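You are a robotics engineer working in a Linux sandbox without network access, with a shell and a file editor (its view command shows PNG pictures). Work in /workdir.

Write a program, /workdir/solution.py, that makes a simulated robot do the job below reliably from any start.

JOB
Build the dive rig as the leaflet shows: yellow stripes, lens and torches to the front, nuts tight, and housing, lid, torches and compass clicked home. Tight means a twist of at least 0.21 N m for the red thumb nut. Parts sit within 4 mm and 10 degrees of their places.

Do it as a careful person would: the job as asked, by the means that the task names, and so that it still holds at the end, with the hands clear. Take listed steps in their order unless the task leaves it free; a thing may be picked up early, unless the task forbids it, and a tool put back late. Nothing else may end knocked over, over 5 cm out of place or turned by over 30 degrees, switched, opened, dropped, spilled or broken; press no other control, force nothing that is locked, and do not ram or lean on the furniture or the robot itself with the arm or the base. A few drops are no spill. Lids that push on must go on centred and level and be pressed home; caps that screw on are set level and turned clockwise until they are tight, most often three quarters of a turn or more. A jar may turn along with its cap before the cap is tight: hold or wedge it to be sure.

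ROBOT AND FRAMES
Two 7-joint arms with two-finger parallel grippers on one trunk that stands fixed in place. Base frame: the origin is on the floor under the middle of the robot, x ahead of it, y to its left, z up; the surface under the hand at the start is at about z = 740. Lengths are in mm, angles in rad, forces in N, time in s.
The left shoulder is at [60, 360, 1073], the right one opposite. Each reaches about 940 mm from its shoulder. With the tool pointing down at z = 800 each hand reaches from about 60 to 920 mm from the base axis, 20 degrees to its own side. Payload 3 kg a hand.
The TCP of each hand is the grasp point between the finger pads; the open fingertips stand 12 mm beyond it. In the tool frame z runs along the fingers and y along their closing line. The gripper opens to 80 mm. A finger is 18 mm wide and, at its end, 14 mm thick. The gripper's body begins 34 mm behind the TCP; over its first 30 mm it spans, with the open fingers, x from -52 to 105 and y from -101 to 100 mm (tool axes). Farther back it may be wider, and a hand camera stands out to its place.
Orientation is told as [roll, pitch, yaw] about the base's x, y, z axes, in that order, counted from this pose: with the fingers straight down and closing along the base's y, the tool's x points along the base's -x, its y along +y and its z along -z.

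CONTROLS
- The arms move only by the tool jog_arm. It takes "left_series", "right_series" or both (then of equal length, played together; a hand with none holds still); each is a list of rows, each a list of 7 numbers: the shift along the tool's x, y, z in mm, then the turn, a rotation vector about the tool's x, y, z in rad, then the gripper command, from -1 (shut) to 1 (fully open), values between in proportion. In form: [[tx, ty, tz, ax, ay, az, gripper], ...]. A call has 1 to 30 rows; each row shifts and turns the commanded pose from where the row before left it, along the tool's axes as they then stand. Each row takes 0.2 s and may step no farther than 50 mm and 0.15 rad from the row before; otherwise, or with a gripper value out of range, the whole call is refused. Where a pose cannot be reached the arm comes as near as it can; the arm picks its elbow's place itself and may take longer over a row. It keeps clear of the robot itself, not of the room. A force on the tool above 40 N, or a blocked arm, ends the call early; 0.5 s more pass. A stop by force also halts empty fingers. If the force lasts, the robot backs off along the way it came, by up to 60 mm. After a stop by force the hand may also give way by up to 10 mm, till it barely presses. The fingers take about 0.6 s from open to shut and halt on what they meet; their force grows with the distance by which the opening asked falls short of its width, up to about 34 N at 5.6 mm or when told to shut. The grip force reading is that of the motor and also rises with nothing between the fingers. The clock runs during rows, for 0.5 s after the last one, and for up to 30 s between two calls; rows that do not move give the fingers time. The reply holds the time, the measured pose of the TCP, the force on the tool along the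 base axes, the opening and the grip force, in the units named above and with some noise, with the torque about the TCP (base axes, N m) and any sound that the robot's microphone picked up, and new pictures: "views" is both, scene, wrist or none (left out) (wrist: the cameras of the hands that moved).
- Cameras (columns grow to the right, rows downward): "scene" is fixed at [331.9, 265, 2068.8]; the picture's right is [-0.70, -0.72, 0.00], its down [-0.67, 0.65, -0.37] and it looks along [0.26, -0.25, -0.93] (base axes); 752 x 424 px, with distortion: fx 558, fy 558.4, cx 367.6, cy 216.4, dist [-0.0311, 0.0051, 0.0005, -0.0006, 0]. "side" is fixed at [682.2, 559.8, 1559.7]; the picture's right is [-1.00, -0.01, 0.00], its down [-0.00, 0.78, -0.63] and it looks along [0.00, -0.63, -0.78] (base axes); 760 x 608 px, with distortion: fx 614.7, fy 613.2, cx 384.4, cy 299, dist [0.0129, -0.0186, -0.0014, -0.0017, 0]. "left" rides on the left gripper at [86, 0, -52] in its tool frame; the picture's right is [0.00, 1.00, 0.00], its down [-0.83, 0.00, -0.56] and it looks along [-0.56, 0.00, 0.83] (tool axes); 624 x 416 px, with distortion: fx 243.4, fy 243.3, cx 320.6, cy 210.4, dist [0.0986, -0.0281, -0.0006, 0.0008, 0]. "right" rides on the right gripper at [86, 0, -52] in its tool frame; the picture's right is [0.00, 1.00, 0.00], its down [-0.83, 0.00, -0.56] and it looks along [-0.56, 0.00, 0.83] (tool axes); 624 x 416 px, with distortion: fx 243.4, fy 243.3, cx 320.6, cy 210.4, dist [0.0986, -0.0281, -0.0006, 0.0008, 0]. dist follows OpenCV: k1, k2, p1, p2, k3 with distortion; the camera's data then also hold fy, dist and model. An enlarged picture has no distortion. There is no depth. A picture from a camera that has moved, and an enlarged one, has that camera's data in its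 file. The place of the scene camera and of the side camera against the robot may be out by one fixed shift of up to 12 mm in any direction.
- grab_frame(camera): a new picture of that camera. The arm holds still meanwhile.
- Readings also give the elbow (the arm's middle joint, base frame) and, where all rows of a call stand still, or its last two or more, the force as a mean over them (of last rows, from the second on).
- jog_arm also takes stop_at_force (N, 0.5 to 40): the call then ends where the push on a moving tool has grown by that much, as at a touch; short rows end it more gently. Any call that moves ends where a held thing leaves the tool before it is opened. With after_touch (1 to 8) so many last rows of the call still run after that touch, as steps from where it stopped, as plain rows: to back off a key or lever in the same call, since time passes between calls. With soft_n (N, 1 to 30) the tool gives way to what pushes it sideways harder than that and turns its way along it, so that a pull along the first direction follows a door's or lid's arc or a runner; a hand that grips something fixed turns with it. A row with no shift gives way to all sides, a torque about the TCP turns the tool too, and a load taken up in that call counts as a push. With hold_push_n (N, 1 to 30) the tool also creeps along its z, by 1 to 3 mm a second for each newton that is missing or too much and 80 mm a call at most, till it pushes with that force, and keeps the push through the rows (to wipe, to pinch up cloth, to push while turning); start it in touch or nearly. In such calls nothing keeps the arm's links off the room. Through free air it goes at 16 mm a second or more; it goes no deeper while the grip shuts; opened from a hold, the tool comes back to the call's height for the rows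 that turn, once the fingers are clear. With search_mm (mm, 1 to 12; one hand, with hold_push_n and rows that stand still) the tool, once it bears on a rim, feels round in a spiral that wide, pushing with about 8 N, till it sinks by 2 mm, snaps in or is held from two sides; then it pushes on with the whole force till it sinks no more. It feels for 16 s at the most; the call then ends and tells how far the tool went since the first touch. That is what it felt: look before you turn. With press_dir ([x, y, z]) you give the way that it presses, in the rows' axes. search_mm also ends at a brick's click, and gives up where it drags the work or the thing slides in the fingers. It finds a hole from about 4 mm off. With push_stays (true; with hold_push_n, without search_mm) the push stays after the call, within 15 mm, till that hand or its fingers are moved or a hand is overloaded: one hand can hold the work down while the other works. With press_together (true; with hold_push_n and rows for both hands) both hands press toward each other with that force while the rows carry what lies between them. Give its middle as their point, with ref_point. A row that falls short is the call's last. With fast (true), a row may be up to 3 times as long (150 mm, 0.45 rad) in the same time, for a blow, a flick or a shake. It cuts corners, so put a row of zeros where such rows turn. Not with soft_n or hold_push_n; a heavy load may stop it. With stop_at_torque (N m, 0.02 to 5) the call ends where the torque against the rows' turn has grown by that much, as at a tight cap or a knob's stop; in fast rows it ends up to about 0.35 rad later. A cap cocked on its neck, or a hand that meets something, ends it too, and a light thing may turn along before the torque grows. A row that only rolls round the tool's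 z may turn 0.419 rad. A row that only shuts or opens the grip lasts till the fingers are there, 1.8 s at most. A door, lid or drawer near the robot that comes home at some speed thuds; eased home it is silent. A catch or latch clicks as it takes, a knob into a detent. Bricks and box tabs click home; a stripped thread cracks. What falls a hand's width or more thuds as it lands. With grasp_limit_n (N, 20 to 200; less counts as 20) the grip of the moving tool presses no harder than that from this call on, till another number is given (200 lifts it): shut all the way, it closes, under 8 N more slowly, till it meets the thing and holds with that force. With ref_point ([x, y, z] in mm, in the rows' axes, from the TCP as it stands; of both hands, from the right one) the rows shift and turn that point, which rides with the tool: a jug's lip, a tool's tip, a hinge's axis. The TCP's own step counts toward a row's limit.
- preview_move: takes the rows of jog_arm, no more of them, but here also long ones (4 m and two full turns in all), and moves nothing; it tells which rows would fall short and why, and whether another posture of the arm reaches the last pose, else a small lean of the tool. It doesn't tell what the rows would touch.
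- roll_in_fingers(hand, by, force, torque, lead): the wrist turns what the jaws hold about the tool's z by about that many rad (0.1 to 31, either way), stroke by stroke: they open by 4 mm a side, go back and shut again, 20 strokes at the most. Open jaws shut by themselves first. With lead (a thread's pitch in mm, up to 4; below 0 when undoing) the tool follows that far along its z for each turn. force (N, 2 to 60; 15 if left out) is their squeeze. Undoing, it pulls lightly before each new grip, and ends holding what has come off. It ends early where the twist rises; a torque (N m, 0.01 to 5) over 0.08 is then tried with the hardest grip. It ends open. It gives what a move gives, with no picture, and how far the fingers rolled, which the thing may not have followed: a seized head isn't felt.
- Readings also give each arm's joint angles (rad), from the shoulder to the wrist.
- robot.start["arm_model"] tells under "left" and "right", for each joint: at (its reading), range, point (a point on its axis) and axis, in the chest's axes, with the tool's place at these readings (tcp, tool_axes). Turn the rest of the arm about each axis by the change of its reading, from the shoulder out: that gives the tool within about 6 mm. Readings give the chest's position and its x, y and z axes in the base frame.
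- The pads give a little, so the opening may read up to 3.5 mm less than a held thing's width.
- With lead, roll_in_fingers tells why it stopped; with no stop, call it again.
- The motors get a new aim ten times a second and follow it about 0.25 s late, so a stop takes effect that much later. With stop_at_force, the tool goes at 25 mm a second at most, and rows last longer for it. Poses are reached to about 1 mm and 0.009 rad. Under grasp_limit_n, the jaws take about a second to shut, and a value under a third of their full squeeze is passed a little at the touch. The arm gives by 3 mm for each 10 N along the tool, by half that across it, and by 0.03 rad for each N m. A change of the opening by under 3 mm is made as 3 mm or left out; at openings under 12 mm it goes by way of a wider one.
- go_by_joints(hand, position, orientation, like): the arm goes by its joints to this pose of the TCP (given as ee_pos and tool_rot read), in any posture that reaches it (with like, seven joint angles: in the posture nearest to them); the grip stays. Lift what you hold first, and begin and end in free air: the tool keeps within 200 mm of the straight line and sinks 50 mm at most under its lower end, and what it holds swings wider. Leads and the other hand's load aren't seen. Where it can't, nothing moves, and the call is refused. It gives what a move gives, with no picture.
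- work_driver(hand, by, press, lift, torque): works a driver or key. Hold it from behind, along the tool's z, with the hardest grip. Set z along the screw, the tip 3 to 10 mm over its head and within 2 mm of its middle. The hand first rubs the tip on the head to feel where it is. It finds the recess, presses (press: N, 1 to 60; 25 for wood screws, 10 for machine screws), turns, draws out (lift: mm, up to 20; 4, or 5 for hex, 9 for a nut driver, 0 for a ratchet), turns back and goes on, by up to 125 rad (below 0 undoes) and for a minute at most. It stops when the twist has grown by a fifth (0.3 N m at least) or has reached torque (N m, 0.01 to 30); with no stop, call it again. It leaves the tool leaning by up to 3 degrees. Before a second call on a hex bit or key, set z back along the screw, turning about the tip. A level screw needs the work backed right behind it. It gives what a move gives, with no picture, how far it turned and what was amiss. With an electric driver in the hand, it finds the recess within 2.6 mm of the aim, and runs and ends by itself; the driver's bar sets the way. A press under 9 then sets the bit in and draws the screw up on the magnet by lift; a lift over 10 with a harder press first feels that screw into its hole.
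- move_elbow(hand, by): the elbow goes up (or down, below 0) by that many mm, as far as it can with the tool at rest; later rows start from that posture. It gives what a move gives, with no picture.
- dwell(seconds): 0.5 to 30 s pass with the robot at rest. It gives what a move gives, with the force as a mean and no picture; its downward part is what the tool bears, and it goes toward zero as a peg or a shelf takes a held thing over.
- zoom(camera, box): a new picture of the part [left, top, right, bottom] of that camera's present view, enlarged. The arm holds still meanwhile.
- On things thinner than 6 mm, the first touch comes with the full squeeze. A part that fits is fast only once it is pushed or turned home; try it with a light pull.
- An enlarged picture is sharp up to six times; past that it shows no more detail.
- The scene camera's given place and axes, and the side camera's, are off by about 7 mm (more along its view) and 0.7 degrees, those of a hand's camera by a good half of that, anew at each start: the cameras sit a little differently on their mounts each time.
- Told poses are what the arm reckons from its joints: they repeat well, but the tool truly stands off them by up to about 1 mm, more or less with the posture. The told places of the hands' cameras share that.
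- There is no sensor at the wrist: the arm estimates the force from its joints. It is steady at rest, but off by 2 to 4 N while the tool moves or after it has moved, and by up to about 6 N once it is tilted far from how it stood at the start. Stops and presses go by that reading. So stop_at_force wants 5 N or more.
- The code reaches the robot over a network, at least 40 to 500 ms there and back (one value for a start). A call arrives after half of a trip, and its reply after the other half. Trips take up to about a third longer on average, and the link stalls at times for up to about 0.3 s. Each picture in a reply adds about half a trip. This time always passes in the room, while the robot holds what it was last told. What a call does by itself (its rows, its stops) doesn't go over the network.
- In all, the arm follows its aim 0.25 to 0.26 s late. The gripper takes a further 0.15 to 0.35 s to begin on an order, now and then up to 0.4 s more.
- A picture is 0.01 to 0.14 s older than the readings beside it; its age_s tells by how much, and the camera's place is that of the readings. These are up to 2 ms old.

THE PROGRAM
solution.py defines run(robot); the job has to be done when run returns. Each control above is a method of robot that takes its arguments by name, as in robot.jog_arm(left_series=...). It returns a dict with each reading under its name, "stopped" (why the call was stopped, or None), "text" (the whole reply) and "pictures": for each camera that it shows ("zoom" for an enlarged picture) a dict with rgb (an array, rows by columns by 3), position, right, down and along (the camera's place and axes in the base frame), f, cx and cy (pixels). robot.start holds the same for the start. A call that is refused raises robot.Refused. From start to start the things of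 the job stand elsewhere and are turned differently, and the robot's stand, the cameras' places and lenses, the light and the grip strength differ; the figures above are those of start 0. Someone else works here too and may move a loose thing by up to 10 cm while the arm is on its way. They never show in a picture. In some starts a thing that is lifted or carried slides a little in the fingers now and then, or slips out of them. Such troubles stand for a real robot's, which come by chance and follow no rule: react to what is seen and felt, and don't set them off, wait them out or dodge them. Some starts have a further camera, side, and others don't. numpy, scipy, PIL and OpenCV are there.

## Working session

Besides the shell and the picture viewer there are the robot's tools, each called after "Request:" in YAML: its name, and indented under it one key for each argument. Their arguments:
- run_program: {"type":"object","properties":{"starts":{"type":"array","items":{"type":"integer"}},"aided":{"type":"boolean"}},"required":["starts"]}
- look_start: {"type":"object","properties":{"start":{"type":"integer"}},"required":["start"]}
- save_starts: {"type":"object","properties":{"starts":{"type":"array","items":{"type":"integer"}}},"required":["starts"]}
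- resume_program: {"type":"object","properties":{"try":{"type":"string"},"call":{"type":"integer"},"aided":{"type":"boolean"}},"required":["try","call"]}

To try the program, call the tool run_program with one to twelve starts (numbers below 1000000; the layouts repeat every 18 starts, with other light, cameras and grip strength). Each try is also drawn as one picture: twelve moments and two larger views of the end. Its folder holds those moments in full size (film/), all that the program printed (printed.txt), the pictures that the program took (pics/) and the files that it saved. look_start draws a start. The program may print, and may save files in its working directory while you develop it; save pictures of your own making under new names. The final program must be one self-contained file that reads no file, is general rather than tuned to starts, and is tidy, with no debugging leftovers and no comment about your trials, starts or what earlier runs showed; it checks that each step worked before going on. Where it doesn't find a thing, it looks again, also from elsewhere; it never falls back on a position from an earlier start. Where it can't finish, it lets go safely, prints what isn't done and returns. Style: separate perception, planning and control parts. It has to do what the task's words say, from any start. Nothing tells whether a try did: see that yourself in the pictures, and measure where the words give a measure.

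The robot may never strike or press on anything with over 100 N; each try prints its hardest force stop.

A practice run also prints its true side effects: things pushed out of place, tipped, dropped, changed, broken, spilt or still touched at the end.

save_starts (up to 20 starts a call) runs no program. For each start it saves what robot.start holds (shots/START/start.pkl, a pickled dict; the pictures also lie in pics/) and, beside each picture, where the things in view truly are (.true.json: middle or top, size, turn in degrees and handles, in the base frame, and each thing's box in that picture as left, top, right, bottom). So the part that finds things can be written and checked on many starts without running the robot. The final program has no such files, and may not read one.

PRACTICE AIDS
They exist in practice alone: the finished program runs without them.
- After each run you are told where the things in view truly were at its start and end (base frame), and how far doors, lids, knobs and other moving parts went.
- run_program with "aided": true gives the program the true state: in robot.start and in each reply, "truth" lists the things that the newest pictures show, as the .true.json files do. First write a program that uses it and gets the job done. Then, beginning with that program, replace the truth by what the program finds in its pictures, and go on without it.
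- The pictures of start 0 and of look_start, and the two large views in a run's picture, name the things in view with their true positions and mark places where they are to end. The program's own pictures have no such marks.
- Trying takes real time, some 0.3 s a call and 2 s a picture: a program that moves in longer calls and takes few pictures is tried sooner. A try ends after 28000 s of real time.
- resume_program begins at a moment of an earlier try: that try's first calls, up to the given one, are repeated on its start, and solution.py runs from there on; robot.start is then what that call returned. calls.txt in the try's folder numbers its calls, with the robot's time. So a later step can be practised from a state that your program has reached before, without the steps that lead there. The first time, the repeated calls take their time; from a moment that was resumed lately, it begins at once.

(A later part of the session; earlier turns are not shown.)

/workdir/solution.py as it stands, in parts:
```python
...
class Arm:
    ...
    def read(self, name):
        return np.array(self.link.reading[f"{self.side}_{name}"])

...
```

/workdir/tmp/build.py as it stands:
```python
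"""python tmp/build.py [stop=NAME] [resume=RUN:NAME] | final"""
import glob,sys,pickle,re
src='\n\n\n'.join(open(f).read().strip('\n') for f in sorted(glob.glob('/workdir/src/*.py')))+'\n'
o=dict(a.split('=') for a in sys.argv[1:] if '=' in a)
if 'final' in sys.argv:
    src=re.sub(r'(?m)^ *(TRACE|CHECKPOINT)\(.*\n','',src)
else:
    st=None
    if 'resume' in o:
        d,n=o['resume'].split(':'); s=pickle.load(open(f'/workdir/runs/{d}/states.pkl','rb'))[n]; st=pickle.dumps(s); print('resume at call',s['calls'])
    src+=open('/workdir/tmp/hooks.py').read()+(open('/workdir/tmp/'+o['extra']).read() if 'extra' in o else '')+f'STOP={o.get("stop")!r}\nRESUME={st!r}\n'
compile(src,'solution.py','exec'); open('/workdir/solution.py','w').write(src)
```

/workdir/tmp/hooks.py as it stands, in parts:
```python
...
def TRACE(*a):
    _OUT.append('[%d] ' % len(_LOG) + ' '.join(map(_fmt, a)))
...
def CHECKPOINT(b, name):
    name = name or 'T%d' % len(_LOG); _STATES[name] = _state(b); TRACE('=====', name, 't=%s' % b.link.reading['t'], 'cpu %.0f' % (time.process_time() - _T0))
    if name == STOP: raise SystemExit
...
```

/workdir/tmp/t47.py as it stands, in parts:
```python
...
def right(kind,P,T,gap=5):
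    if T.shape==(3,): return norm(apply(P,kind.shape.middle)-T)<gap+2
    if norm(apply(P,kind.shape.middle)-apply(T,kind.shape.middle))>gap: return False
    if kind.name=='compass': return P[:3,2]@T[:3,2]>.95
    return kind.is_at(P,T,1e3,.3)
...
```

```bash
cd /workdir; cat src/50_arm.py
```

```text
# ----------------------------------------------------------------------------
# Control: one arm
# ----------------------------------------------------------------------------

class Trouble(Exception):
    """Something did not go as planned."""


class Missing(Trouble):
    """A thing is nowhere to be seen."""


class Link:
    """The robot and its newest readings."""

    def __init__(self, robot):
        self.robot, self.reading = robot, robot.start
        self.clicks = 0

    def call(self, control, **arguments):
        try:
            reply = getattr(self.robot, control)(**arguments)
        except self.robot.Refused as refusal:
            raise Trouble(f"{control} was refused: {refusal}") from None
        if "left_ee_pos" in reply:
            self.reading = reply
        self.clicks += any(line.startswith("heard") and ("snap" in line or "click" in line)
                           for line in reply["text"].splitlines())
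        return reply


def eased(length, stride, ramp_rows=3):
    """Shares of a way, row by row, that start and end gently with no row over the stride."""
    for count in range(1, 1000):
        steps = np.minimum(np.minimum(np.arange(count) + 1, count - np.arange(count)), ramp_rows)
        if steps.sum() * stride / ramp_rows >= length:
            return np.cumsum(steps) / steps.sum()


class Arm:
    """An arm with its gripper and its camera."""
    SHUT = 0.0
    FINGER_BOX = [135, 235, 505, 415]

    def __init__(self, link, side):
        self.link, self.side = link, side
        start = link.reading
        chest = pose(*start["chest position"])
        chest[:3, :3] = np.transpose(start["chest axes"])
        self.linkage = Linkage(start["arm_model"][side], chest)
        self.asked = float(WIDEST)
        self.mount, self.grey = CAMERA_MOUNT, None
        self.load = self.in_hand = self.held_width = None
        self.fell_short = False

    def read(self, name):
        return np.array(self.link.reading[f"{self.side}_{name}"])

    @property
    def tool(self):
        return tool_at(*self.read("ee_pos"), *self.read("tool_rot")[::-1])

    @property
    def width(self):
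        return float(self.read("width"))

    @property
    def push(self):
        """The upward force on the tool."""
        return float(self.read("ft_force")[2])

    @property
    def holds(self):
        """Whether the fingers still have something between them."""
        return self.width > max(self.held_width - 6, 1.0)

    @property
    def is_cramped(self):
        """Whether the arm has fallen short of a pose, or its shoulder has twisted round."""
        return self.fell_short or abs(self.read("joint angles")[2]) > 1.2

    def jog(self, steps, **options):
        """Play these shifts and turns, a row each. Tells why the arm stopped, if it did."""
        rows = [[*np.round(step, 5).tolist(), self.asked / 40 - 1] for step in steps]
        stopped = None
        while rows and not stopped:
            count = 30 if len(rows) <= 30 or len(rows) > 33 else 26
            stopped = self.link.call("jog_arm", **{f"{self.side}_series": rows[:count]}, **options)["stopped"]
            rows = rows[count:]
        self.carry_along()
        return stopped

    def follow(self, way, rest=1, **options):
        """Lead the tool through these poses."""
        moves = [inv(A) @ B for A, B in zip([self.tool] + way, way)] + [np.eye(4)] * rest
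        return self.jog([np.r_[D[:3, 3], turn_between(np.eye(4), D)] for D in moves], **options)

    def roll(self, angle, stride=0.41, **options):
        """Turn the tool about its own axis; seen from above, a positive angle is clockwise."""
        turns = np.diff(np.r_[0, eased(abs(angle), stride, 2)]) * angle
        return self.jog([[0, 0, 0, 0, 0, turn] for turn in turns], **options)

    def carry_along(self):
        if self.load:
            self.load.pose = self.tool @ self.in_hand

    def line(self, goal, start=None, stride=40.0):
        start = self.tool if start is None else start
        length = max(gap_between(start, goal), stride * norm(turn_between(start, goal)) / 0.1)
        return [blend(start, goal, share) for share in eased(length, stride)]

    def sweep(self, start, goal, stride):
        """A straight way, as a function of its share, on which the wrist turns within its range."""
        a, b = bearings(start), bearings(goal)
        b[3] = a[3] + self.linkage.turn_to(start, self.read("joint angles"), goal)
        length = max(norm(b[:3] - a[:3]), (abs(b[3] - a[3]) + norm(b[4:] - a[4:])) * stride / 0.135)
        return (lambda share: from_bearings(a + share * (b - a))), length

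    def go(self, way):
        """Move through free air."""
        def arrived():
            return gap_between(self.tool, way[-1]) < 4 and norm(turn_between(self.tool, way[-1])) < 0.04

        stopped = self.follow(way)
        if not stopped and not arrived() and gap_between(self.tool, way[-1]) < 20:
            stopped = self.follow(self.line(way[-1]))
        if stopped:
            raise Trouble(f"the {self.side} arm did not get through ({stopped})")
        if not arrived():
            self.fell_short = True
            self.linkage.shunned.append(way[-1])
            raise Trouble(f"the {self.side} arm fell short of where it was to go")

    def lift_elbow(self):
        """Bring the elbow back over the arm if it has crept to one side."""
        off = self.linkage.elbow(self.tool) - self.read("elbow")
        if norm(off) > 70 and off[2] > 4:
            self.link.call("move_elbow", hand=self.side, by=float(off[2]))

    def unwind(self, position):
        """Go by the joints to the easy posture for this place, unless the arm is nearly in it."""
        easy = self.linkage.postures(tool_at(*position)[None])[0][0]
        if self.is_cramped or np.abs(self.read("joint angles") - easy).max() > 0.8:
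            self.fell_short = False
            TRACE("unwind", self.side, self.read("joint angles"), bool(self.load))
            self.link.call("go_by_joints", hand=self.side, position=position.tolist(),
                           orientation=[0, 0, 0], like=easy.tolist())
            self.carry_along()

    def feel(self, goal, force=9.0, slow=0.0):
        """Move straight till a touch, slowly over the last bit. Tells whether it touched."""
        start, length = self.tool, gap_between(self.tool, goal)
        brisk = max(1 - slow / max(length, 0.1), 0.0)
        count = int(max(brisk * length / 8, norm(turn_between(start, goal)) / 0.03)) + 1
        shares = np.r_[np.linspace(0, brisk, count + 1)[1:] if brisk else [],
                       np.linspace(brisk, 1, int(min(slow, length) / 1.2) + 2)[1:] if slow else []]
        return bool(self.follow([blend(start, goal, share) for share in shares], stop_at_force=force))

    def feel_round(self, force=12.0, reach=3.0):
        """From a touch on a rim, feel round in a spiral for the opening and push down into it."""
        self.follow([], rest=2, hold_push_n=force, search_mm=reach, press_dir=(-self.tool[2, :3]).round(4).tolist())

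    def press(self, force, free):
        """Push down with this force over the free reading, then ease off."""
        self.feel(raised(self.tool, -0.55 * force), float(np.clip(force - self.push + free, 5, 40)), slow=20)
        TRACE("pressed", self.read("ft_force"), self.link.clicks)
        for _ in range(3):
            if self.push - free > 6:
                self.follow([raised(self.tool, 0.4 * (self.push - free))], rest=2)

    def set_fingers(self, opening):
        self.asked = float(np.clip(opening, self.SHUT, WIDEST))
        for _ in range(2):
            if not self.follow([], rest=2):
                break

    def view(self, picture):
        view = View(picture, self.tool @ self.mount, self.grey)
        view.blockers = [(finger_shape(round(self.width)), self.tool)]
        return view

    def wide_view(self):
        return self.view(self.link.call("grab_frame", camera=self.side)["pictures"][self.side])

    def zoomed_view(self, box):
        return self.view(self.link.call("zoom", camera=self.side, box=box)["pictures"]["zoom"])

    def view_of(self, points):
        """An enlarged view that takes in these points."""
        local = apply(inv(self.tool @ self.mount), points)
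        uv = np.clip(local[:, :2] / np.maximum(local[:, 2:], 20) * 243 + [312, 208], 0, [624, 416])
        size = np.clip((np.ptp(uv, axis=0) / [3, 2]).max() * 1.1 + 15, 60, 208) * np.array([3, 2])
        corner = np.clip((uv.min(axis=0) + uv.max(axis=0) - size) / 2, 0, [624, 416] - size)
        return self.zoomed_view(np.r_[corner, corner + size].astype(int).tolist())

    def calibrate(self):
        """Learn how the camera sits and how it shows the table. Tells whether that worked."""
        shots = []
        for opening in (60, 20):
            self.set_fingers(opening)
            picture = self.link.call("zoom", camera=self.side, box=self.FINGER_BOX)["pictures"]["zoom"]
            shots.append((View(picture), (opening + self.width) / 2))
        self.set_fingers(WIDEST)
        self.grey = np.median(self.wide_view().rgb[20:110, 200:420], axis=(0, 1))
        mount = camera_mount(shots)
        self.mount = self.mount if mount is None else mount
        return mount is not None
```

```bash
cd /workdir; python tmp/build.py final; python tmp/lint.py; cp -r src tmp/src_038; cp solution.py tmp/final_038.py; grep -c "TRACE\|CHECKPOINT" solution.py; python -c "import ast;ast.parse(open('solution.py').read())"
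```

```text
attrs never read set()
long []
lines 2734 trail []
3blank []
[(2692, '                print(f"Trying again: {trouble}.")'), (2729, '        print(f"Stopping: {trouble}.")'), (2733, '    print(f"Not done: {\', \'.join(missing)}." if missing else "The rig is built.")')]
0
```

Request:
run_program:
  starts: [68,69,70,71,72,73,74,75,76,77,78,79]

```text
start 68: the program ran to its end; ended at 1239 s after 714 calls; force stops 0; side effects: none; picture: runs/038_start68/film.png
truly, at the start (base frame, mm): blue rig base middle [675.0, -34.0, 805.0], turned -93.0 degrees; steel trim weight middle [773.0, 169.0, 750.0], turned -90.0 degrees; black hand grip middle [777.0, 291.0, 786.0], turned -90.0 degrees; steel trim weight middle [702.0, 149.0, 750.0], turned 153.0 degrees; black hand grip middle [635.0, 239.0, 786.0], turned -5.0 degrees; white rig camera middle [755.0, 73.0, 762.0], turned -88.0 degrees; orange slide filter middle [585.0, 173.0, 766.0], turned -90.0 degrees; blue top bar middle [669.0, -451.0, 769.0], turned -178.0 degrees; yellow float middle [782.0, -192.0, 762.0], turned 68.0 degrees; yellow float middle [707.0, -366.0, 766.0], turned -3.0 degrees; open-top rig housing middle [698.0, 285.0, 763.0], turned -90.0 degrees; teal housing lid middle [587.0, 297.0, 752.0], turned 12.0 degrees; red thumb nut middle [623.0, -264.0, 752.0], turned -88.0 degrees; red thumb nut middle [625.0, -332.0, 752.0], turned -88.0 degrees; black dive torch middle [769.0, -266.0, 779.0], turned -88.0 degrees; black dive torch middle [771.0, -334.0, 779.0], turned -88.0 degrees
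truly, at the end (base frame, mm): blue rig base middle [421.0, 1.0, 805.0], turned -91.0 degrees; steel trim weight middle [419.0, -91.0, 758.0], turned 59.0 degrees; black hand grip middle [419.0, -91.0, 806.0], turned 92.0 degrees; steel trim weight middle [422.0, 94.0, 758.0], turned -102.0 degrees; black hand grip middle [423.0, 93.0, 806.0], turned -5.0 degrees; white rig camera middle [426.0, 1.0, 778.0], turned -90.0 degrees; orange slide filter middle [401.0, 2.0, 785.0], turned 89.0 degrees; blue top bar middle [421.0, 1.0, 865.0], turned -91.0 degrees; yellow float middle [421.0, -44.0, 878.0], turned 22.0 degrees; yellow float middle [422.0, 47.0, 878.0], turned -3.0 degrees; open-top rig housing middle [420.0, 1.0, 771.0], turned -91.0 degrees; teal housing lid middle [425.0, 1.0, 798.0], turned -91.0 degrees; red thumb nut middle [419.0, -91.0, 864.0], turned 147.0 degrees; red thumb nut middle [422.0, 93.0, 864.0], turned -80.0 degrees; black dive torch middle [424.0, 135.0, 879.0], turned -91.0 degrees; black dive torch middle [419.0, -133.0, 879.0], turned -91.0 degrees
Trying again: the grip did not come up with the hand.
The rig is built.

start 69: the program ran to its end; ended at 1321 s after 733 calls; force stops 0; side effects: none; picture: runs/038_start69/film.png
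truly, at the start (base frame, mm): blue rig base middle [636.0, 36.0, 805.0], turned -132.0 degrees; steel trim weight middle [786.0, 120.0, 746.0], turned 11.0 degrees; black hand grip middle [795.0, 239.0, 786.0], turned -98.0 degrees; steel trim weight middle [674.0, 230.0, 750.0], turned 140.0 degrees; black hand grip middle [744.0, 196.0, 786.0], turned -2.0 degrees; white rig camera middle [635.0, 335.0, 766.0], turned -90.0 degrees; orange slide filter middle [585.0, 223.0, 766.0], turned -90.0 degrees; blue top bar middle [703.0, -362.0, 771.0], turned 8.0 degrees; yellow float middle [677.0, -138.0, 762.0], turned -179.0 degrees; yellow float middle [782.0, -119.0, 762.0], turned 166.0 degrees; open-top rig housing middle [698.0, 335.0, 763.0], turned -90.0 degrees; teal housing lid middle [573.0, 335.0, 752.0], turned -90.0 degrees; red thumb nut middle [623.0, -207.0, 752.0], turned -90.0 degrees; red thumb nut middle [623.0, -275.0, 752.0], turned -90.0 degrees; black dive torch middle [769.0, -213.0, 779.0], turned -90.0 degrees; black dive torch middle [769.0, -281.0, 779.0], turned -90.0 degrees
truly, at the end (base frame, mm): blue rig base middle [421.0, 2.0, 805.0], turned -91.0 degrees; steel trim weight middle [420.0, -90.0, 758.0], turned 35.0 degrees; black hand grip middle [419.0, -90.0, 806.0], turned -98.0 degrees; steel trim weight middle [422.0, 95.0, 758.0], turned -162.0 degrees; black hand grip middle [422.0, 93.0, 806.0], turned -3.0 degrees; white rig camera middle [425.0, 3.0, 778.0], turned -91.0 degrees; orange slide filter middle [401.0, 3.0, 785.0], turned 89.0 degrees; blue top bar middle [421.0, 2.0, 865.0], turned -91.0 degrees; yellow float middle [423.0, 48.0, 878.0], turned 180.0 degrees; yellow float middle [420.0, -44.0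, 878.0], turned 136.0 degrees; open-top rig housing middle [420.0, 2.0, 771.0], turned -91.0 degrees; teal housing lid middle [425.0, 2.0, 798.0], turned 89.0 degrees; red thumb nut middle [420.0, -90.0, 864.0], turned 145.0 degrees; red thumb nut middle [422.0, 94.0, 864.0], turned 57.0 degrees; black dive torch middle [420.0, -132.0, 879.0], turned -91.0 degrees; black dive torch middle [423.0, 136.0, 879.0], turned -91.0 degrees
Trying again: the left arm did not get through (stopped in row 18 (left hand): the held thing left the tool; the commanded pose is now the measured one).
The rig is built.

start 70: the program ran to its end; ended at 1677 s after 801 calls; force stops 0; side effects: none; picture: runs/038_start70/film.png
truly, at the start (base frame, mm): blue rig base middle [632.0, -27.0, 805.0], turned 133.0 degrees; steel trim weight middle [617.0, 144.0, 746.0], turned 69.0 degrees; black hand grip middle [717.0, 241.0, 786.0], turned 111.0 degrees; steel trim weight middle [645.0, 243.0, 750.0], turned -73.0 degrees; black hand grip middle [760.0, 321.0, 786.0], turned 143.0 degrees; white rig camera middle [635.0, 335.0, 766.0], turned -90.0 degrees; orange slide filter middle [585.0, 223.0, 766.0], turned -90.0 degrees; blue top bar middle [785.0, -372.0, 769.0], turned -174.0 degrees; yellow float middle [691.0, -207.0, 766.0], turned -90.0 degrees; yellow float middle [699.0, -293.0, 766.0], turned 112.0 degrees; open-top rig housing middle [698.0, 335.0, 763.0], turned -90.0 degrees; teal housing lid middle [573.0, 335.0, 752.0], turned -90.0 degrees; red thumb nut middle [623.0, -207.0, 752.0], turned -90.0 degrees; red thumb nut middle [623.0, -275.0, 752.0], turned -90.0 degrees; black dive torch middle [769.0, -213.0, 779.0], turned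 -90.0 degrees; black dive torch middle [769.0, -281.0, 779.0], turned -90.0 degrees
truly, at the end (base frame, mm): blue rig base middle [421.0, 2.0, 805.0], turned -90.0 degrees; steel trim weight middle [422.0, 94.0, 758.0], turned 158.0 degrees; black hand grip middle [422.0, 94.0, 806.0], turned 111.0 degrees; steel trim weight middle [421.0, -90.0, 758.0], turned -18.0 degrees; black hand grip middle [421.0, -90.0, 806.0], turned 143.0 degrees; white rig camera middle [426.0, 4.0, 778.0], turned -91.0 degrees; orange slide filter middle [401.0, 3.0, 785.0], turned 89.0 degrees; blue top bar middle [421.0, 3.0, 865.0], turned -90.0 degrees; yellow float middle [422.0, 48.0, 878.0], turned -1.0 degrees; yellow float middle [421.0, -42.0, 878.0], turned -85.0 degrees; open-top rig housing middle [420.0, 2.0, 771.0], turned -91.0 degrees; teal housing lid middle [425.0, 2.0, 798.0], turned 89.0 degrees; red thumb nut middle [421.0, 94.0, 864.0], turned -140.0 degrees; red thumb nut middle [420.0, -90.0, 864.0], turned -149.0 degrees; black dive torch middle [422.0, 137.0, 879.0], turned -90.0 degrees; black dive torch middle [420.0, -131.0, 879.0], turned -91.0 degrees
Trying again: the right arm did not get through (stopped in row 10 (right hand): the held thing left the tool; the commanded pose is now the measured one).
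Trying again: there is no way to take the nut.
The rig is built.

start 71: the program ran to its end; ended at 1383 s after 744 calls; force stops 0; side effects: none; picture: runs/038_start71/film.png
truly, at the start (base frame, mm): blue rig base middle [617.0, -99.0, 805.0], turned 152.0 degrees; steel trim weight middle [588.0, 40.0, 746.0], turned -75.0 degrees; black hand grip middle [777.0, 241.0, 786.0], turned -90.0 degrees; steel trim weight middle [785.0, 25.0, 746.0], turned -178.0 degrees; black hand grip middle [699.0, 159.0, 786.0], turned -127.0 degrees; white rig camera middle [633.0, 195.0, 766.0], turned -79.0 degrees; orange slide filter middle [585.0, 123.0, 766.0], turned -90.0 degrees; blue top bar middle [673.0, -457.0, 771.0], turned 0.0 degrees; yellow float middle [607.0, -235.0, 762.0], turned -52.0 degrees; yellow float middle [684.0, -354.0, 766.0], turned -142.0 degrees; open-top rig housing middle [698.0, 235.0, 763.0], turned -90.0 degrees; teal housing lid middle [573.0, 235.0, 752.0], turned -90.0 degrees; red thumb nut middle [623.0, -307.0, 752.0], turned -90.0 degrees; red thumb nut middle [623.0, -375.0, 752.0], turned -90.0 degrees; black dive torch middle [769.0, -313.0, 779.0], turned -90.0 degrees; black dive torch middle [769.0, -381.0, 779.0], turned -90.0 degrees
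truly, at the end (base frame, mm): blue rig base middle [422.0, 2.0, 805.0], turned -90.0 degrees; steel trim weight middle [421.0, 93.0, 758.0], turned 16.0 degrees; black hand grip middle [423.0, -90.0, 806.0], turned 91.0 degrees; steel trim weight middle [423.0, -90.0, 758.0], turned -162.0 degrees; black hand grip middle [422.0, 94.0, 806.0], turned -126.0 degrees; white rig camera middle [426.0, 2.0, 778.0], turned -90.0 degrees; orange slide filter middle [403.0, 1.0, 785.0], turned -90.0 degrees; blue top bar middle [423.0, 3.0, 865.0], turned -90.0 degrees; yellow float middle [423.0, -43.0, 878.0], turned -52.0 degrees; yellow float middle [423.0, 48.0, 878.0], turned -142.0 degrees; open-top rig housing middle [421.0, 2.0, 771.0], turned -90.0 degrees; teal housing lid middle [426.0, 2.0, 798.0], turned 90.0 degrees; red thumb nut middle [422.0, -90.0, 864.0], turned 130.0 degrees; red thumb nut middle [421.0, 94.0, 864.0], turned -142.0 degrees; black dive torch middle [423.0, -131.0, 879.0], turned -90.0 degrees; black dive torch middle [422.0, 137.0, 879.0], turned -90.0 degrees
Trying again: the left arm did not get through (stopped in row 6 (left hand): the held thing left the tool; the commanded pose is now the measured one).
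The rig is built.

start 72: the program ran to its end; ended at 1353 s after 791 calls; force stops 0; side effects: none; picture: runs/038_start72/film.png
truly, at the start (base frame, mm): blue rig base middle [729.0, -49.0, 805.0], turned 3.0 degrees; steel trim weight middle [824.0, 75.0, 746.0], turned 3.0 degrees; black hand grip middle [826.0, 260.0, 786.0], turned -135.0 degrees; steel trim weight middle [737.0, 151.0, 750.0], turned -2.0 degrees; black hand grip middle [811.0, 202.0, 786.0], turned -42.0 degrees; white rig camera middle [685.0, 285.0, 766.0], turned -90.0 degrees; orange slide filter middle [635.0, 173.0, 766.0], turned -90.0 degrees; blue top bar middle [723.0, -407.0, 771.0], turned 0.0 degrees; yellow float middle [603.0, -195.0, 762.0], turned 79.0 degrees; yellow float middle [754.0, -348.0, 766.0], turned -122.0 degrees; open-top rig housing middle [748.0, 285.0, 763.0], turned -90.0 degrees; teal housing lid middle [634.0, 274.0, 752.0], turned 89.0 degrees; red thumb nut middle [673.0, -257.0, 752.0], turned -90.0 degrees; red thumb nut middle [673.0, -325.0, 752.0], turned -90.0 degrees; black dive torch middle [819.0, -263.0, 779.0], turned -90.0 degrees; black dive torch middle [819.0, -331.0, 779.0], turned -90.0 degrees
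truly, at the end (base frame, mm): blue rig base middle [468.0, 0.0, 805.0], turned -90.0 degrees; steel trim weight middle [467.0, -92.0, 758.0], turned 46.0 degrees; black hand grip middle [468.0, -92.0, 806.0], turned -135.0 degrees; steel trim weight middle [469.0, 92.0, 758.0], turned 89.0 degrees; black hand grip middle [469.0, 92.0, 806.0], turned -157.0 degrees; white rig camera middle [473.0, -1.0, 778.0], turned -92.0 degrees; orange slide filter middle [449.0, 1.0, 785.0], turned 89.0 degrees; blue top bar middle [469.0, 0.0, 865.0], turned -90.0 degrees; yellow float middle [469.0, -46.0, 878.0], turned 78.0 degrees; yellow float middle [470.0, 47.0, 878.0], turned -121.0 degrees; open-top rig housing middle [468.0, 0.0, 771.0], turned -91.0 degrees; teal housing lid middle [472.0, 0.0, 798.0], turned -91.0 degrees; red thumb nut middle [468.0, -92.0, 864.0], turned -161.0 degrees; red thumb nut middle [469.0, 92.0, 864.0], turned -107.0 degrees; black dive torch middle [468.0, -134.0, 879.0], turned -90.0 degrees; black dive torch middle [470.0, 134.0, 879.0], turned -90.0 degrees
Trying again: the left arm did not get through (stopped in row 13 (left hand): the held thing left the tool; the commanded pose is now the measured one).
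Trying again: the left arm did not get through (stopped in row 14 (left hand): the held thing left the tool; the commanded pose is now the measured one).
The rig is built.

start 73: the program ran to its end; ended at 1070 s after 629 calls; force stops 0; side effects: none; picture: runs/038_start73/film.png
truly, at the start (base frame, mm): blue rig base middle [728.0, 23.0, 805.0], turned -179.0 degrees; steel trim weight middle [810.0, 121.0, 746.0], turned -112.0 degrees; black hand grip middle [846.0, 308.0, 786.0], turned -148.0 degrees; steel trim weight middle [631.0, 123.0, 746.0], turned 47.0 degrees; black hand grip middle [709.0, 161.0, 782.0], turned -122.0 degrees; white rig camera middle [866.0, 118.0, 762.0], turned 92.0 degrees; orange slide filter middle [635.0, 234.0, 766.0], turned -92.0 degrees; blue top bar middle [723.0, -357.0, 771.0], turned 0.0 degrees; yellow float middle [686.0, -145.0, 762.0], turned 51.0 degrees; yellow float middle [741.0, -275.0, 766.0], turned -90.0 degrees; open-top rig housing middle [752.0, 342.0, 763.0], turned -92.0 degrees; teal housing lid middle [627.0, 346.0, 752.0], turned -92.0 degrees; red thumb nut middle [673.0, -207.0, 752.0], turned -90.0 degrees; red thumb nut middle [673.0, -275.0, 752.0], turned -90.0 degrees; black dive torch middle [819.0, -213.0, 779.0], turned -90.0 degrees; black dive torch middle [819.0, -281.0, 779.0], turned -90.0 degrees
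truly, at the end (base frame, mm): blue rig base middle [473.0, 1.0, 805.0], turned -90.0 degrees; steel trim weight middle [472.0, -91.0, 758.0], turned -58.0 degrees; black hand grip middle [473.0, -91.0, 806.0], turned -147.0 degrees; steel trim weight middle [473.0, 93.0, 758.0], turned 16.0 degrees; black hand grip middle [473.0, 93.0, 806.0], turned -122.0 degrees; white rig camera middle [477.0, 2.0, 778.0], turned -89.0 degrees; orange slide filter middle [453.0, 1.0, 785.0], turned 90.0 degrees; blue top bar middle [473.0, 1.0, 865.0], turned -90.0 degrees; yellow float middle [473.0, -45.0, 878.0], turned 51.0 degrees; yellow float middle [472.0, 47.0, 878.0], turned -90.0 degrees; open-top rig housing middle [472.0, 1.0, 771.0], turned -90.0 degrees; teal housing lid middle [477.0, 1.0, 798.0], turned -91.0 degrees; red thumb nut middle [472.0, -91.0, 864.0], turned -143.0 degrees; red thumb nut middle [473.0, 93.0, 864.0], turned -80.0 degrees; black dive torch middle [472.0, -133.0, 879.0], turned -90.0 degrees; black dive torch middle [474.0, 135.0, 879.0], turned -91.0 degrees
The rig is built.

start 74: the program ran to its end; ended at 1118 s after 675 calls; force stops 0; side effects: none; picture: runs/038_start74/film.png
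truly, at the start (base frame, mm): blue rig base middle [643.0, -14.0, 805.0], turned -135.0 degrees; steel trim weight middle [773.0, 219.0, 750.0], turned -90.0 degrees; black hand grip middle [800.0, 334.0, 786.0], turned -51.0 degrees; steel trim weight middle [684.0, 205.0, 750.0], turned -67.0 degrees; black hand grip middle [681.0, 136.0, 782.0], turned -9.0 degrees; white rig camera middle [641.0, 344.0, 766.0], turned 92.0 degrees; orange slide filter middle [585.0, 223.0, 766.0], turned -90.0 degrees; blue top bar middle [653.0, -399.0, 768.0], turned -9.0 degrees; yellow float middle [691.0, -207.0, 766.0], turned -90.0 degrees; yellow float middle [691.0, -275.0, 766.0], turned -90.0 degrees; open-top rig housing middle [698.0, 335.0, 763.0], turned -90.0 degrees; teal housing lid middle [573.0, 335.0, 752.0], turned -90.0 degrees; red thumb nut middle [623.0, -207.0, 752.0], turned -90.0 degrees; red thumb nut middle [623.0, -275.0, 752.0], turned -90.0 degrees; black dive torch middle [769.0, -213.0, 779.0], turned -90.0 degrees; black dive torch middle [769.0, -281.0, 779.0], turned -90.0 degrees
truly, at the end (base frame, mm): blue rig base middle [418.0, 3.0, 805.0], turned -90.0 degrees; steel trim weight middle [418.0, -89.0, 758.0], turned 45.0 degrees; black hand grip middle [419.0, -90.0, 806.0], turned -50.0 degrees; steel trim weight middle [417.0, 95.0, 758.0], turned -142.0 degrees; black hand grip middle [418.0, 95.0, 806.0], turned -8.0 degrees; white rig camera middle [421.0, 2.0, 778.0], turned -90.0 degrees; orange slide filter middle [398.0, 2.0, 785.0], turned 90.0 degrees; blue top bar middle [419.0, 3.0, 865.0], turned -90.0 degrees; yellow float middle [418.0, 49.0, 878.0], turned -44.0 degrees; yellow float middle [419.0, -43.0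, 878.0], turned -90.0 degrees; open-top rig housing middle [417.0, 3.0, 771.0], turned -90.0 degrees; teal housing lid middle [422.0, 3.0, 798.0], turned 89.0 degrees; red thumb nut middle [418.0, -89.0, 864.0], turned -22.0 degrees; red thumb nut middle [418.0, 95.0, 864.0], turned -112.0 degrees; black dive torch middle [418.0, 137.0, 879.0], turned -90.0 degrees; black dive torch middle [419.0, -131.0, 879.0], turned -90.0 degrees
The rig is built.

start 75: the program ran to its end; ended at 1268 s after 704 calls; force stops 0; side effects: none; picture: runs/038_start75/film.png
truly, at the start (base frame, mm): blue rig base middle [631.0, -19.0, 805.0], turned -4.0 degrees; steel trim weight middle [629.0, 190.0, 750.0], turned -115.0 degrees; black hand grip middle [608.0, 114.0, 782.0], turned 145.0 degrees; steel trim weight middle [775.0, 187.0, 750.0], turned -20.0 degrees; black hand grip middle [757.0, 269.0, 786.0], turned -156.0 degrees; white rig camera middle [626.0, 294.0, 766.0], turned -89.0 degrees; orange slide filter middle [577.0, 182.0, 766.0], turned -89.0 degrees; blue top bar middle [673.0, -407.0, 771.0], turned 0.0 degrees; yellow float middle [567.0, -178.0, 762.0], turned -144.0 degrees; yellow float middle [691.0, -325.0, 766.0], turned -90.0 degrees; open-top rig housing middle [689.0, 295.0, 763.0], turned -89.0 degrees; teal housing lid middle [564.0, 293.0, 752.0], turned -89.0 degrees; red thumb nut middle [623.0, -257.0, 752.0], turned -90.0 degrees; red thumb nut middle [637.0, -339.0, 752.0], turned 105.0 degrees; black dive torch middle [769.0, -263.0, 779.0], turned -90.0 degrees; black dive torch middle [769.0, -331.0, 779.0], turned -90.0 degrees
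truly, at the end (base frame, mm): blue rig base middle [414.0, 0.0, 805.0], turned -90.0 degrees; steel trim weight middle [414.0, 93.0, 758.0], turned 34.0 degrees; black hand grip middle [413.0, -91.0, 806.0], turned 145.0 degrees; steel trim weight middle [412.0, -92.0, 758.0], turned -166.0 degrees; black hand grip middle [415.0, 92.0, 806.0], turned -156.0 degrees; white rig camera middle [417.0, 1.0, 778.0], turned -91.0 degrees; orange slide filter middle [394.0, 1.0, 785.0], turned 89.0 degrees; blue top bar middle [414.0, 1.0, 865.0], turned -90.0 degrees; yellow float middle [413.0, -45.0, 878.0], turned -145.0 degrees; yellow float middle [415.0, 47.0, 878.0], turned -90.0 degrees; open-top rig housing middle [413.0, 0.0, 771.0], turned -91.0 degrees; teal housing lid middle [417.0, 0.0, 798.0], turned -91.0 degrees; red thumb nut middle [413.0, -92.0, 864.0], turned -155.0 degrees; red thumb nut middle [414.0, 92.0, 864.0], turned 112.0 degrees; black dive torch middle [415.0, 135.0, 879.0], turned -90.0 degrees; black dive torch middle [413.0, -133.0, 879.0], turned -90.0 degrees
Trying again: the left arm did not get through (stopped in row 4 (left hand): the held thing left the tool; the commanded pose is now the measured one).
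Trying again: the left arm did not get through (stopped in row 12 (left hand): the held thing left the tool; the commanded pose is now the measured one).
The rig is built.

start 76: the program ran to its end; ended at 1471 s after 734 calls; force stops 0; side effects: none; picture: runs/038_start76/film.png
truly, at the start (base frame, mm): blue rig base middle [625.0, -5.0, 805.0], turned 51.0 degrees; steel trim weight middle [771.0, 222.0, 750.0], turned -92.0 degrees; black hand grip middle [760.0, 343.0, 786.0], turned 22.0 degrees; steel trim weight middle [705.0, 225.0, 750.0], turned -92.0 degrees; black hand grip middle [649.0, 232.0, 786.0], turned 35.0 degrees; white rig camera middle [763.0, 133.0, 762.0], turned -93.0 degrees; orange slide filter middle [583.0, 233.0, 766.0], turned -92.0 degrees; blue top bar middle [626.0, -407.0, 767.0], turned -1.0 degrees; yellow float middle [798.0, -137.0, 762.0], turned -136.0 degrees; yellow float middle [686.0, -250.0, 766.0], turned -171.0 degrees; open-top rig housing middle [700.0, 341.0, 763.0], turned -92.0 degrees; teal housing lid middle [575.0, 345.0, 752.0], turned -92.0 degrees; red thumb nut middle [623.0, -205.0, 752.0], turned 14.0 degrees; red thumb nut middle [622.0, -283.0, 752.0], turned -88.0 degrees; black dive torch middle [766.0, -216.0, 779.0], turned -88.0 degrees; black dive torch middle [768.0, -284.0, 779.0], turned -88.0 degrees
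truly, at the end (base frame, mm): blue rig base middle [421.0, 2.0, 805.0], turned -90.0 degrees; steel trim weight middle [420.0, -90.0, 758.0], turned -47.0 degrees; black hand grip middle [422.0, 94.0, 806.0], turned -49.0 degrees; steel trim weight middle [421.0, 94.0, 758.0], turned 46.0 degrees; black hand grip middle [420.0, -91.0, 806.0], turned 95.0 degrees; white rig camera middle [424.0, 1.0, 778.0], turned -90.0 degrees; orange slide filter middle [401.0, 1.0, 785.0], turned 90.0 degrees; blue top bar middle [421.0, 2.0, 865.0], turned -90.0 degrees; yellow float middle [422.0, -44.0, 878.0], turned -167.0 degrees; yellow float middle [422.0, 47.0, 878.0], turned -172.0 degrees; open-top rig housing middle [420.0, 2.0, 771.0], turned -91.0 degrees; teal housing lid middle [425.0, 1.0, 798.0], turned -91.0 degrees; red thumb nut middle [420.0, -90.0, 864.0], turned -125.0 degrees; red thumb nut middle [421.0, 94.0, 864.0], turned -138.0 degrees; black dive torch middle [421.0, -132.0, 879.0], turned -90.0 degrees; black dive torch middle [422.0, 136.0, 879.0], turned -90.0 degrees
Trying again: the left arm did not get through (stopped in row 5 (left hand): the held thing left the tool; the commanded pose is now the measured one).
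The rig is built.

start 77: the program ran to its end; ended at 1104 s after 666 calls; force stops 0; side effects: none; picture: runs/038_start77/film.png
truly, at the start (base frame, mm): blue rig base middle [694.0, 55.0, 805.0], turned -20.0 degrees; steel trim weight middle [834.0, 271.0, 750.0], turned -90.0 degrees; black hand grip middle [760.0, 275.0, 786.0], turned -54.0 degrees; steel trim weight middle [841.0, 190.0, 746.0], turned 56.0 degrees; black hand grip middle [640.0, 174.0, 782.0], turned -70.0 degrees; white rig camera middle [696.0, 387.0, 766.0], turned -90.0 degrees; orange slide filter middle [646.0, 275.0, 766.0], turned -90.0 degrees; blue top bar middle [727.0, -313.0, 771.0], turned 3.0 degrees; yellow float middle [624.0, -72.0, 762.0], turned -63.0 degrees; yellow float middle [727.0, -190.0, 766.0], turned -110.0 degrees; open-top rig housing middle [759.0, 387.0, 763.0], turned -90.0 degrees; teal housing lid middle [634.0, 387.0, 752.0], turned -90.0 degrees; red thumb nut middle [670.0, -166.0, 752.0], turned -87.0 degrees; red thumb nut middle [673.0, -234.0, 752.0], turned -87.0 degrees; black dive torch middle [816.0, -165.0, 779.0], turned -87.0 degrees; black dive torch middle [819.0, -233.0, 779.0], turned -87.0 degrees
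truly, at the end (base frame, mm): blue rig base middle [481.0, 1.0, 805.0], turned -90.0 degrees; steel trim weight middle [481.0, 93.0, 758.0], turned 59.0 degrees; black hand grip middle [480.0, -90.0, 806.0], turned -54.0 degrees; steel trim weight middle [481.0, -91.0, 758.0], turned 116.0 degrees; black hand grip middle [482.0, 93.0, 806.0], turned -72.0 degrees; white rig camera middle [485.0, 1.0, 778.0], turned -93.0 degrees; orange slide filter middle [462.0, 1.0, 785.0], turned 90.0 degrees; blue top bar middle [481.0, 1.0, 865.0], turned -90.0 degrees; yellow float middle [482.0, 47.0, 878.0], turned -64.0 degrees; yellow float middle [481.0, -44.0, 878.0], turned -110.0 degrees; open-top rig housing middle [480.0, 1.0, 771.0], turned -90.0 degrees; teal housing lid middle [485.0, 1.0, 798.0], turned 90.0 degrees; red thumb nut middle [480.0, -91.0, 864.0], turned -80.0 degrees; red thumb nut middle [482.0, 93.0, 864.0], turned -133.0 degrees; black dive torch middle [480.0, -133.0, 879.0], turned -91.0 degrees; black dive torch middle [482.0, 135.0, 879.0], turned -91.0 degrees
The rig is built.

start 78: the program ran to its end; ended at 1066 s after 617 calls; force stops 0; side effects: none; picture: runs/038_start78/film.png
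truly, at the start (base frame, mm): blue rig base middle [717.0, -74.0, 805.0], turned -93.0 degrees; steel trim weight middle [603.0, 93.0, 746.0], turned -44.0 degrees; black hand grip middle [836.0, 270.0, 786.0], turned -33.0 degrees; steel trim weight middle [752.0, 205.0, 750.0], turned 133.0 degrees; black hand grip middle [820.0, 68.0, 782.0], turned 120.0 degrees; white rig camera middle [694.0, 295.0, 766.0], turned -91.0 degrees; orange slide filter middle [643.0, 184.0, 766.0], turned -91.0 degrees; blue top bar middle [723.0, -407.0, 771.0], turned 0.0 degrees; yellow float middle [814.0, -188.0, 762.0], turned -26.0 degrees; yellow float middle [744.0, -301.0, 766.0], turned -154.0 degrees; open-top rig housing middle [757.0, 295.0, 763.0], turned -91.0 degrees; teal housing lid middle [632.0, 296.0, 752.0], turned -91.0 degrees; red thumb nut middle [684.0, -243.0, 752.0], turned 17.0 degrees; red thumb nut middle [673.0, -325.0, 752.0], turned -90.0 degrees; black dive torch middle [819.0, -263.0, 779.0], turned -90.0 degrees; black dive torch middle [819.0, -331.0, 779.0], turned -90.0 degrees
truly, at the end (base frame, mm): blue rig base middle [478.0, 3.0, 805.0], turned -91.0 degrees; steel trim weight middle [479.0, 95.0, 758.0], turned 70.0 degrees; black hand grip middle [479.0, 95.0, 806.0], turned -35.0 degrees; steel trim weight middle [477.0, -89.0, 758.0], turned 133.0 degrees; black hand grip middle [475.0, -89.0, 806.0], turned 135.0 degrees; white rig camera middle [483.0, 3.0, 778.0], turned -91.0 degrees; orange slide filter middle [459.0, 3.0, 785.0], turned 89.0 degrees; blue top bar middle [478.0, 4.0, 865.0], turned -91.0 degrees; yellow float middle [477.0, -42.0, 878.0], turned 18.0 degrees; yellow float middle [479.0, 50.0, 878.0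], turned -155.0 degrees; open-top rig housing middle [477.0, 3.0, 771.0], turned -91.0 degrees; teal housing lid middle [482.0, 3.0, 798.0], turned 89.0 degrees; red thumb nut middle [476.0, -89.0, 864.0], turned -68.0 degrees; red thumb nut middle [479.0, 95.0, 864.0], turned -83.0 degrees; black dive torch middle [476.0, -130.0, 879.0], turned -91.0 degrees; black dive torch middle [480.0, 138.0, 879.0], turned -91.0 degrees
The rig is built.

start 79: the program ran to its end; ended at 1227 s after 652 calls; force stops 0; side effects: none; picture: runs/038_start79/film.png
truly, at the start (base frame, mm): blue rig base middle [670.0, 39.0, 805.0], turned 23.0 degrees; steel trim weight middle [772.0, 219.0, 750.0], turned -92.0 degrees; black hand grip middle [781.0, 341.0, 786.0], turned -92.0 degrees; steel trim weight middle [706.0, 221.0, 750.0], turned -92.0 degrees; black hand grip middle [634.0, 248.0, 786.0], turned 133.0 degrees; white rig camera middle [639.0, 340.0, 766.0], turned -92.0 degrees; orange slide filter middle [585.0, 230.0, 766.0], turned -92.0 degrees; blue top bar middle [673.0, -357.0, 771.0], turned 0.0 degrees; yellow float middle [685.0, -220.0, 766.0], turned 19.0 degrees; yellow float middle [565.0, -135.0, 762.0], turned -30.0 degrees; open-top rig housing middle [720.0, 316.0, 763.0], turned -89.0 degrees; teal housing lid middle [577.0, 342.0, 752.0], turned -92.0 degrees; red thumb nut middle [623.0, -207.0, 752.0], turned -90.0 degrees; red thumb nut middle [623.0, -275.0, 752.0], turned -90.0 degrees; black dive torch middle [769.0, -213.0, 779.0], turned -90.0 degrees; black dive torch middle [769.0, -281.0, 779.0], turned -90.0 degrees
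truly, at the end (base frame, mm): blue rig base middle [422.0, 2.0, 805.0], turned -90.0 degrees; steel trim weight middle [423.0, 94.0, 758.0], turned -47.0 degrees; black hand grip middle [421.0, -90.0, 806.0], turned -92.0 degrees; steel trim weight middle [420.0, -91.0, 758.0], turned -37.0 degrees; black hand grip middle [423.0, 93.0, 806.0], turned 133.0 degrees; white rig camera middle [425.0, 3.0, 778.0], turned -89.0 degrees; orange slide filter middle [402.0, 3.0, 785.0], turned 90.0 degrees; blue top bar middle [422.0, 2.0, 865.0], turned -90.0 degrees; yellow float middle [423.0, 48.0, 878.0], turned 18.0 degrees; yellow float middle [422.0, -44.0, 878.0], turned -15.0 degrees; open-top rig housing middle [421.0, 2.0, 771.0], turned -90.0 degrees; teal housing lid middle [426.0, 2.0, 798.0], turned -90.0 degrees; red thumb nut middle [421.0, -90.0, 864.0], turned -22.0 degrees; red thumb nut middle [422.0, 94.0, 864.0], turned -112.0 degrees; black dive torch middle [423.0, 136.0, 879.0], turned -90.0 degrees; black dive torch middle [421.0, -132.0, 879.0], turned -90.0 degrees
The rig is built.
```

```bash
cd /workdir; cmp solution.py tmp/final_038.py && echo same; ls runs/038_start68 runs/038_start68/film; cat runs/038_start70/printed.txt; head -5 runs/038_start70/calls.txt; tail -5 runs/038_start70/calls.txt
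```

```text
same
runs/038_start68:
calls.txt
film
film.png
pics
printed.txt
solution.py

runs/038_start68/film:
00_0s.png
01_22s.png
02_113s.png
03_146s.png
04_222s.png
05_314s.png
06_395s.png
07_551s.png
08_688s.png
09_853s.png
10_1168s.png
11_1239s.png
Trying again: the right arm did not get through (stopped in row 10 (right hand): the held thing left the tool; the commanded pose is now the measured one).
Trying again: there is no way to take the nut.
The rig is built.
1 2.5 s jog_arm
2 4.8 s jog_arm
3 6.6 s jog_arm
4 6.9 s zoom
5 8.7 s jog_arm
797 1669.3 s zoom
798 1671.0 s jog_arm
799 1672.2 s jog_arm
800 1675.1 s jog_arm
801 1676.5 s jog_arm
```

View /workdir/runs/038_start70/film.png

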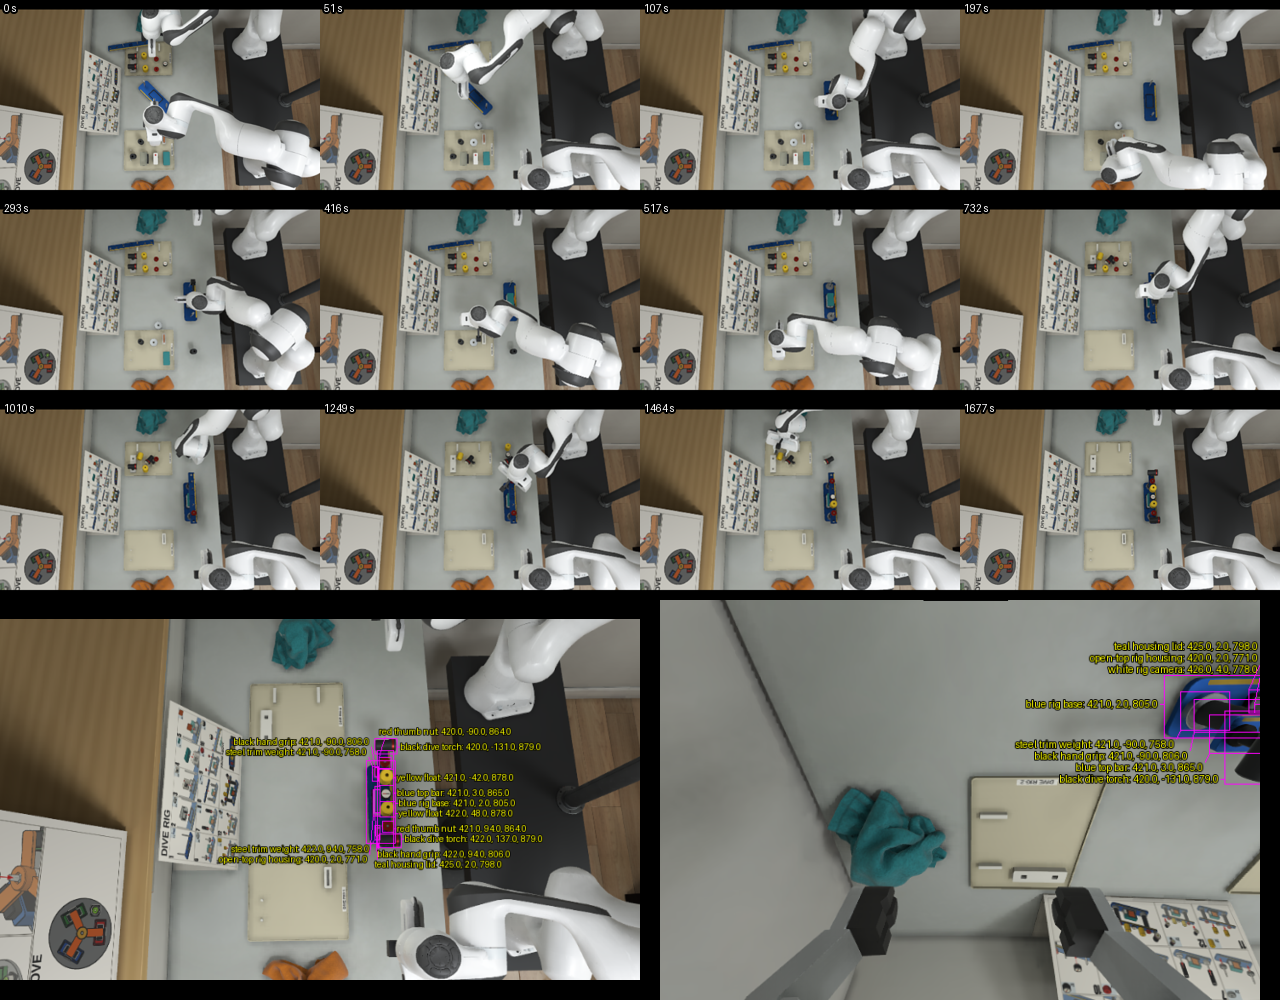

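```bash
cd /workdir; ls runs/038_start70/pics | tail -30; python - <<'E'
import glob, cv2, numpy as np, os
tiles=[]
for s in range(68,80):
    fs=sorted(glob.glob(f'runs/038_start{s}/pics/*right.png'), key=lambda f:int(os.path.basename(f).split('_')[0]))
    # review: compass, float, float, torch, torch -> fifth last wide picture is over the compass
    f=fs[-5]
    im=cv2.imread(f)
    im=im[70:330,120:520]
    im=cv2.resize(im,(480,312),interpolation=cv2.INTER_CUBIC)
    cv2.putText(im,str(s),(6,24),0,0.8,(0,255,255),2)
    tiles.append(im)
cv2.imwrite('tmp/end038.png',np.vstack([np.hstack(tiles[k:k+3]) for k in range(0,12,3)]))
E
```

```text
825_zoom.json
825_zoom.png
827_right.json
827_right.png
828_zoom.json
828_zoom.png
836_right.json
836_right.png
837_zoom.json
837_zoom.png
839_right.json
839_right.png
840_zoom.json
840_zoom.png
842_right.json
842_right.png
843_zoom.json
843_zoom.png
845_right.json
845_right.png
846_zoom.json
846_zoom.png
848_right.json
848_right.png
849_zoom.json
849_zoom.png
851_right.json
851_right.png
852_zoom.json
852_zoom.png
```

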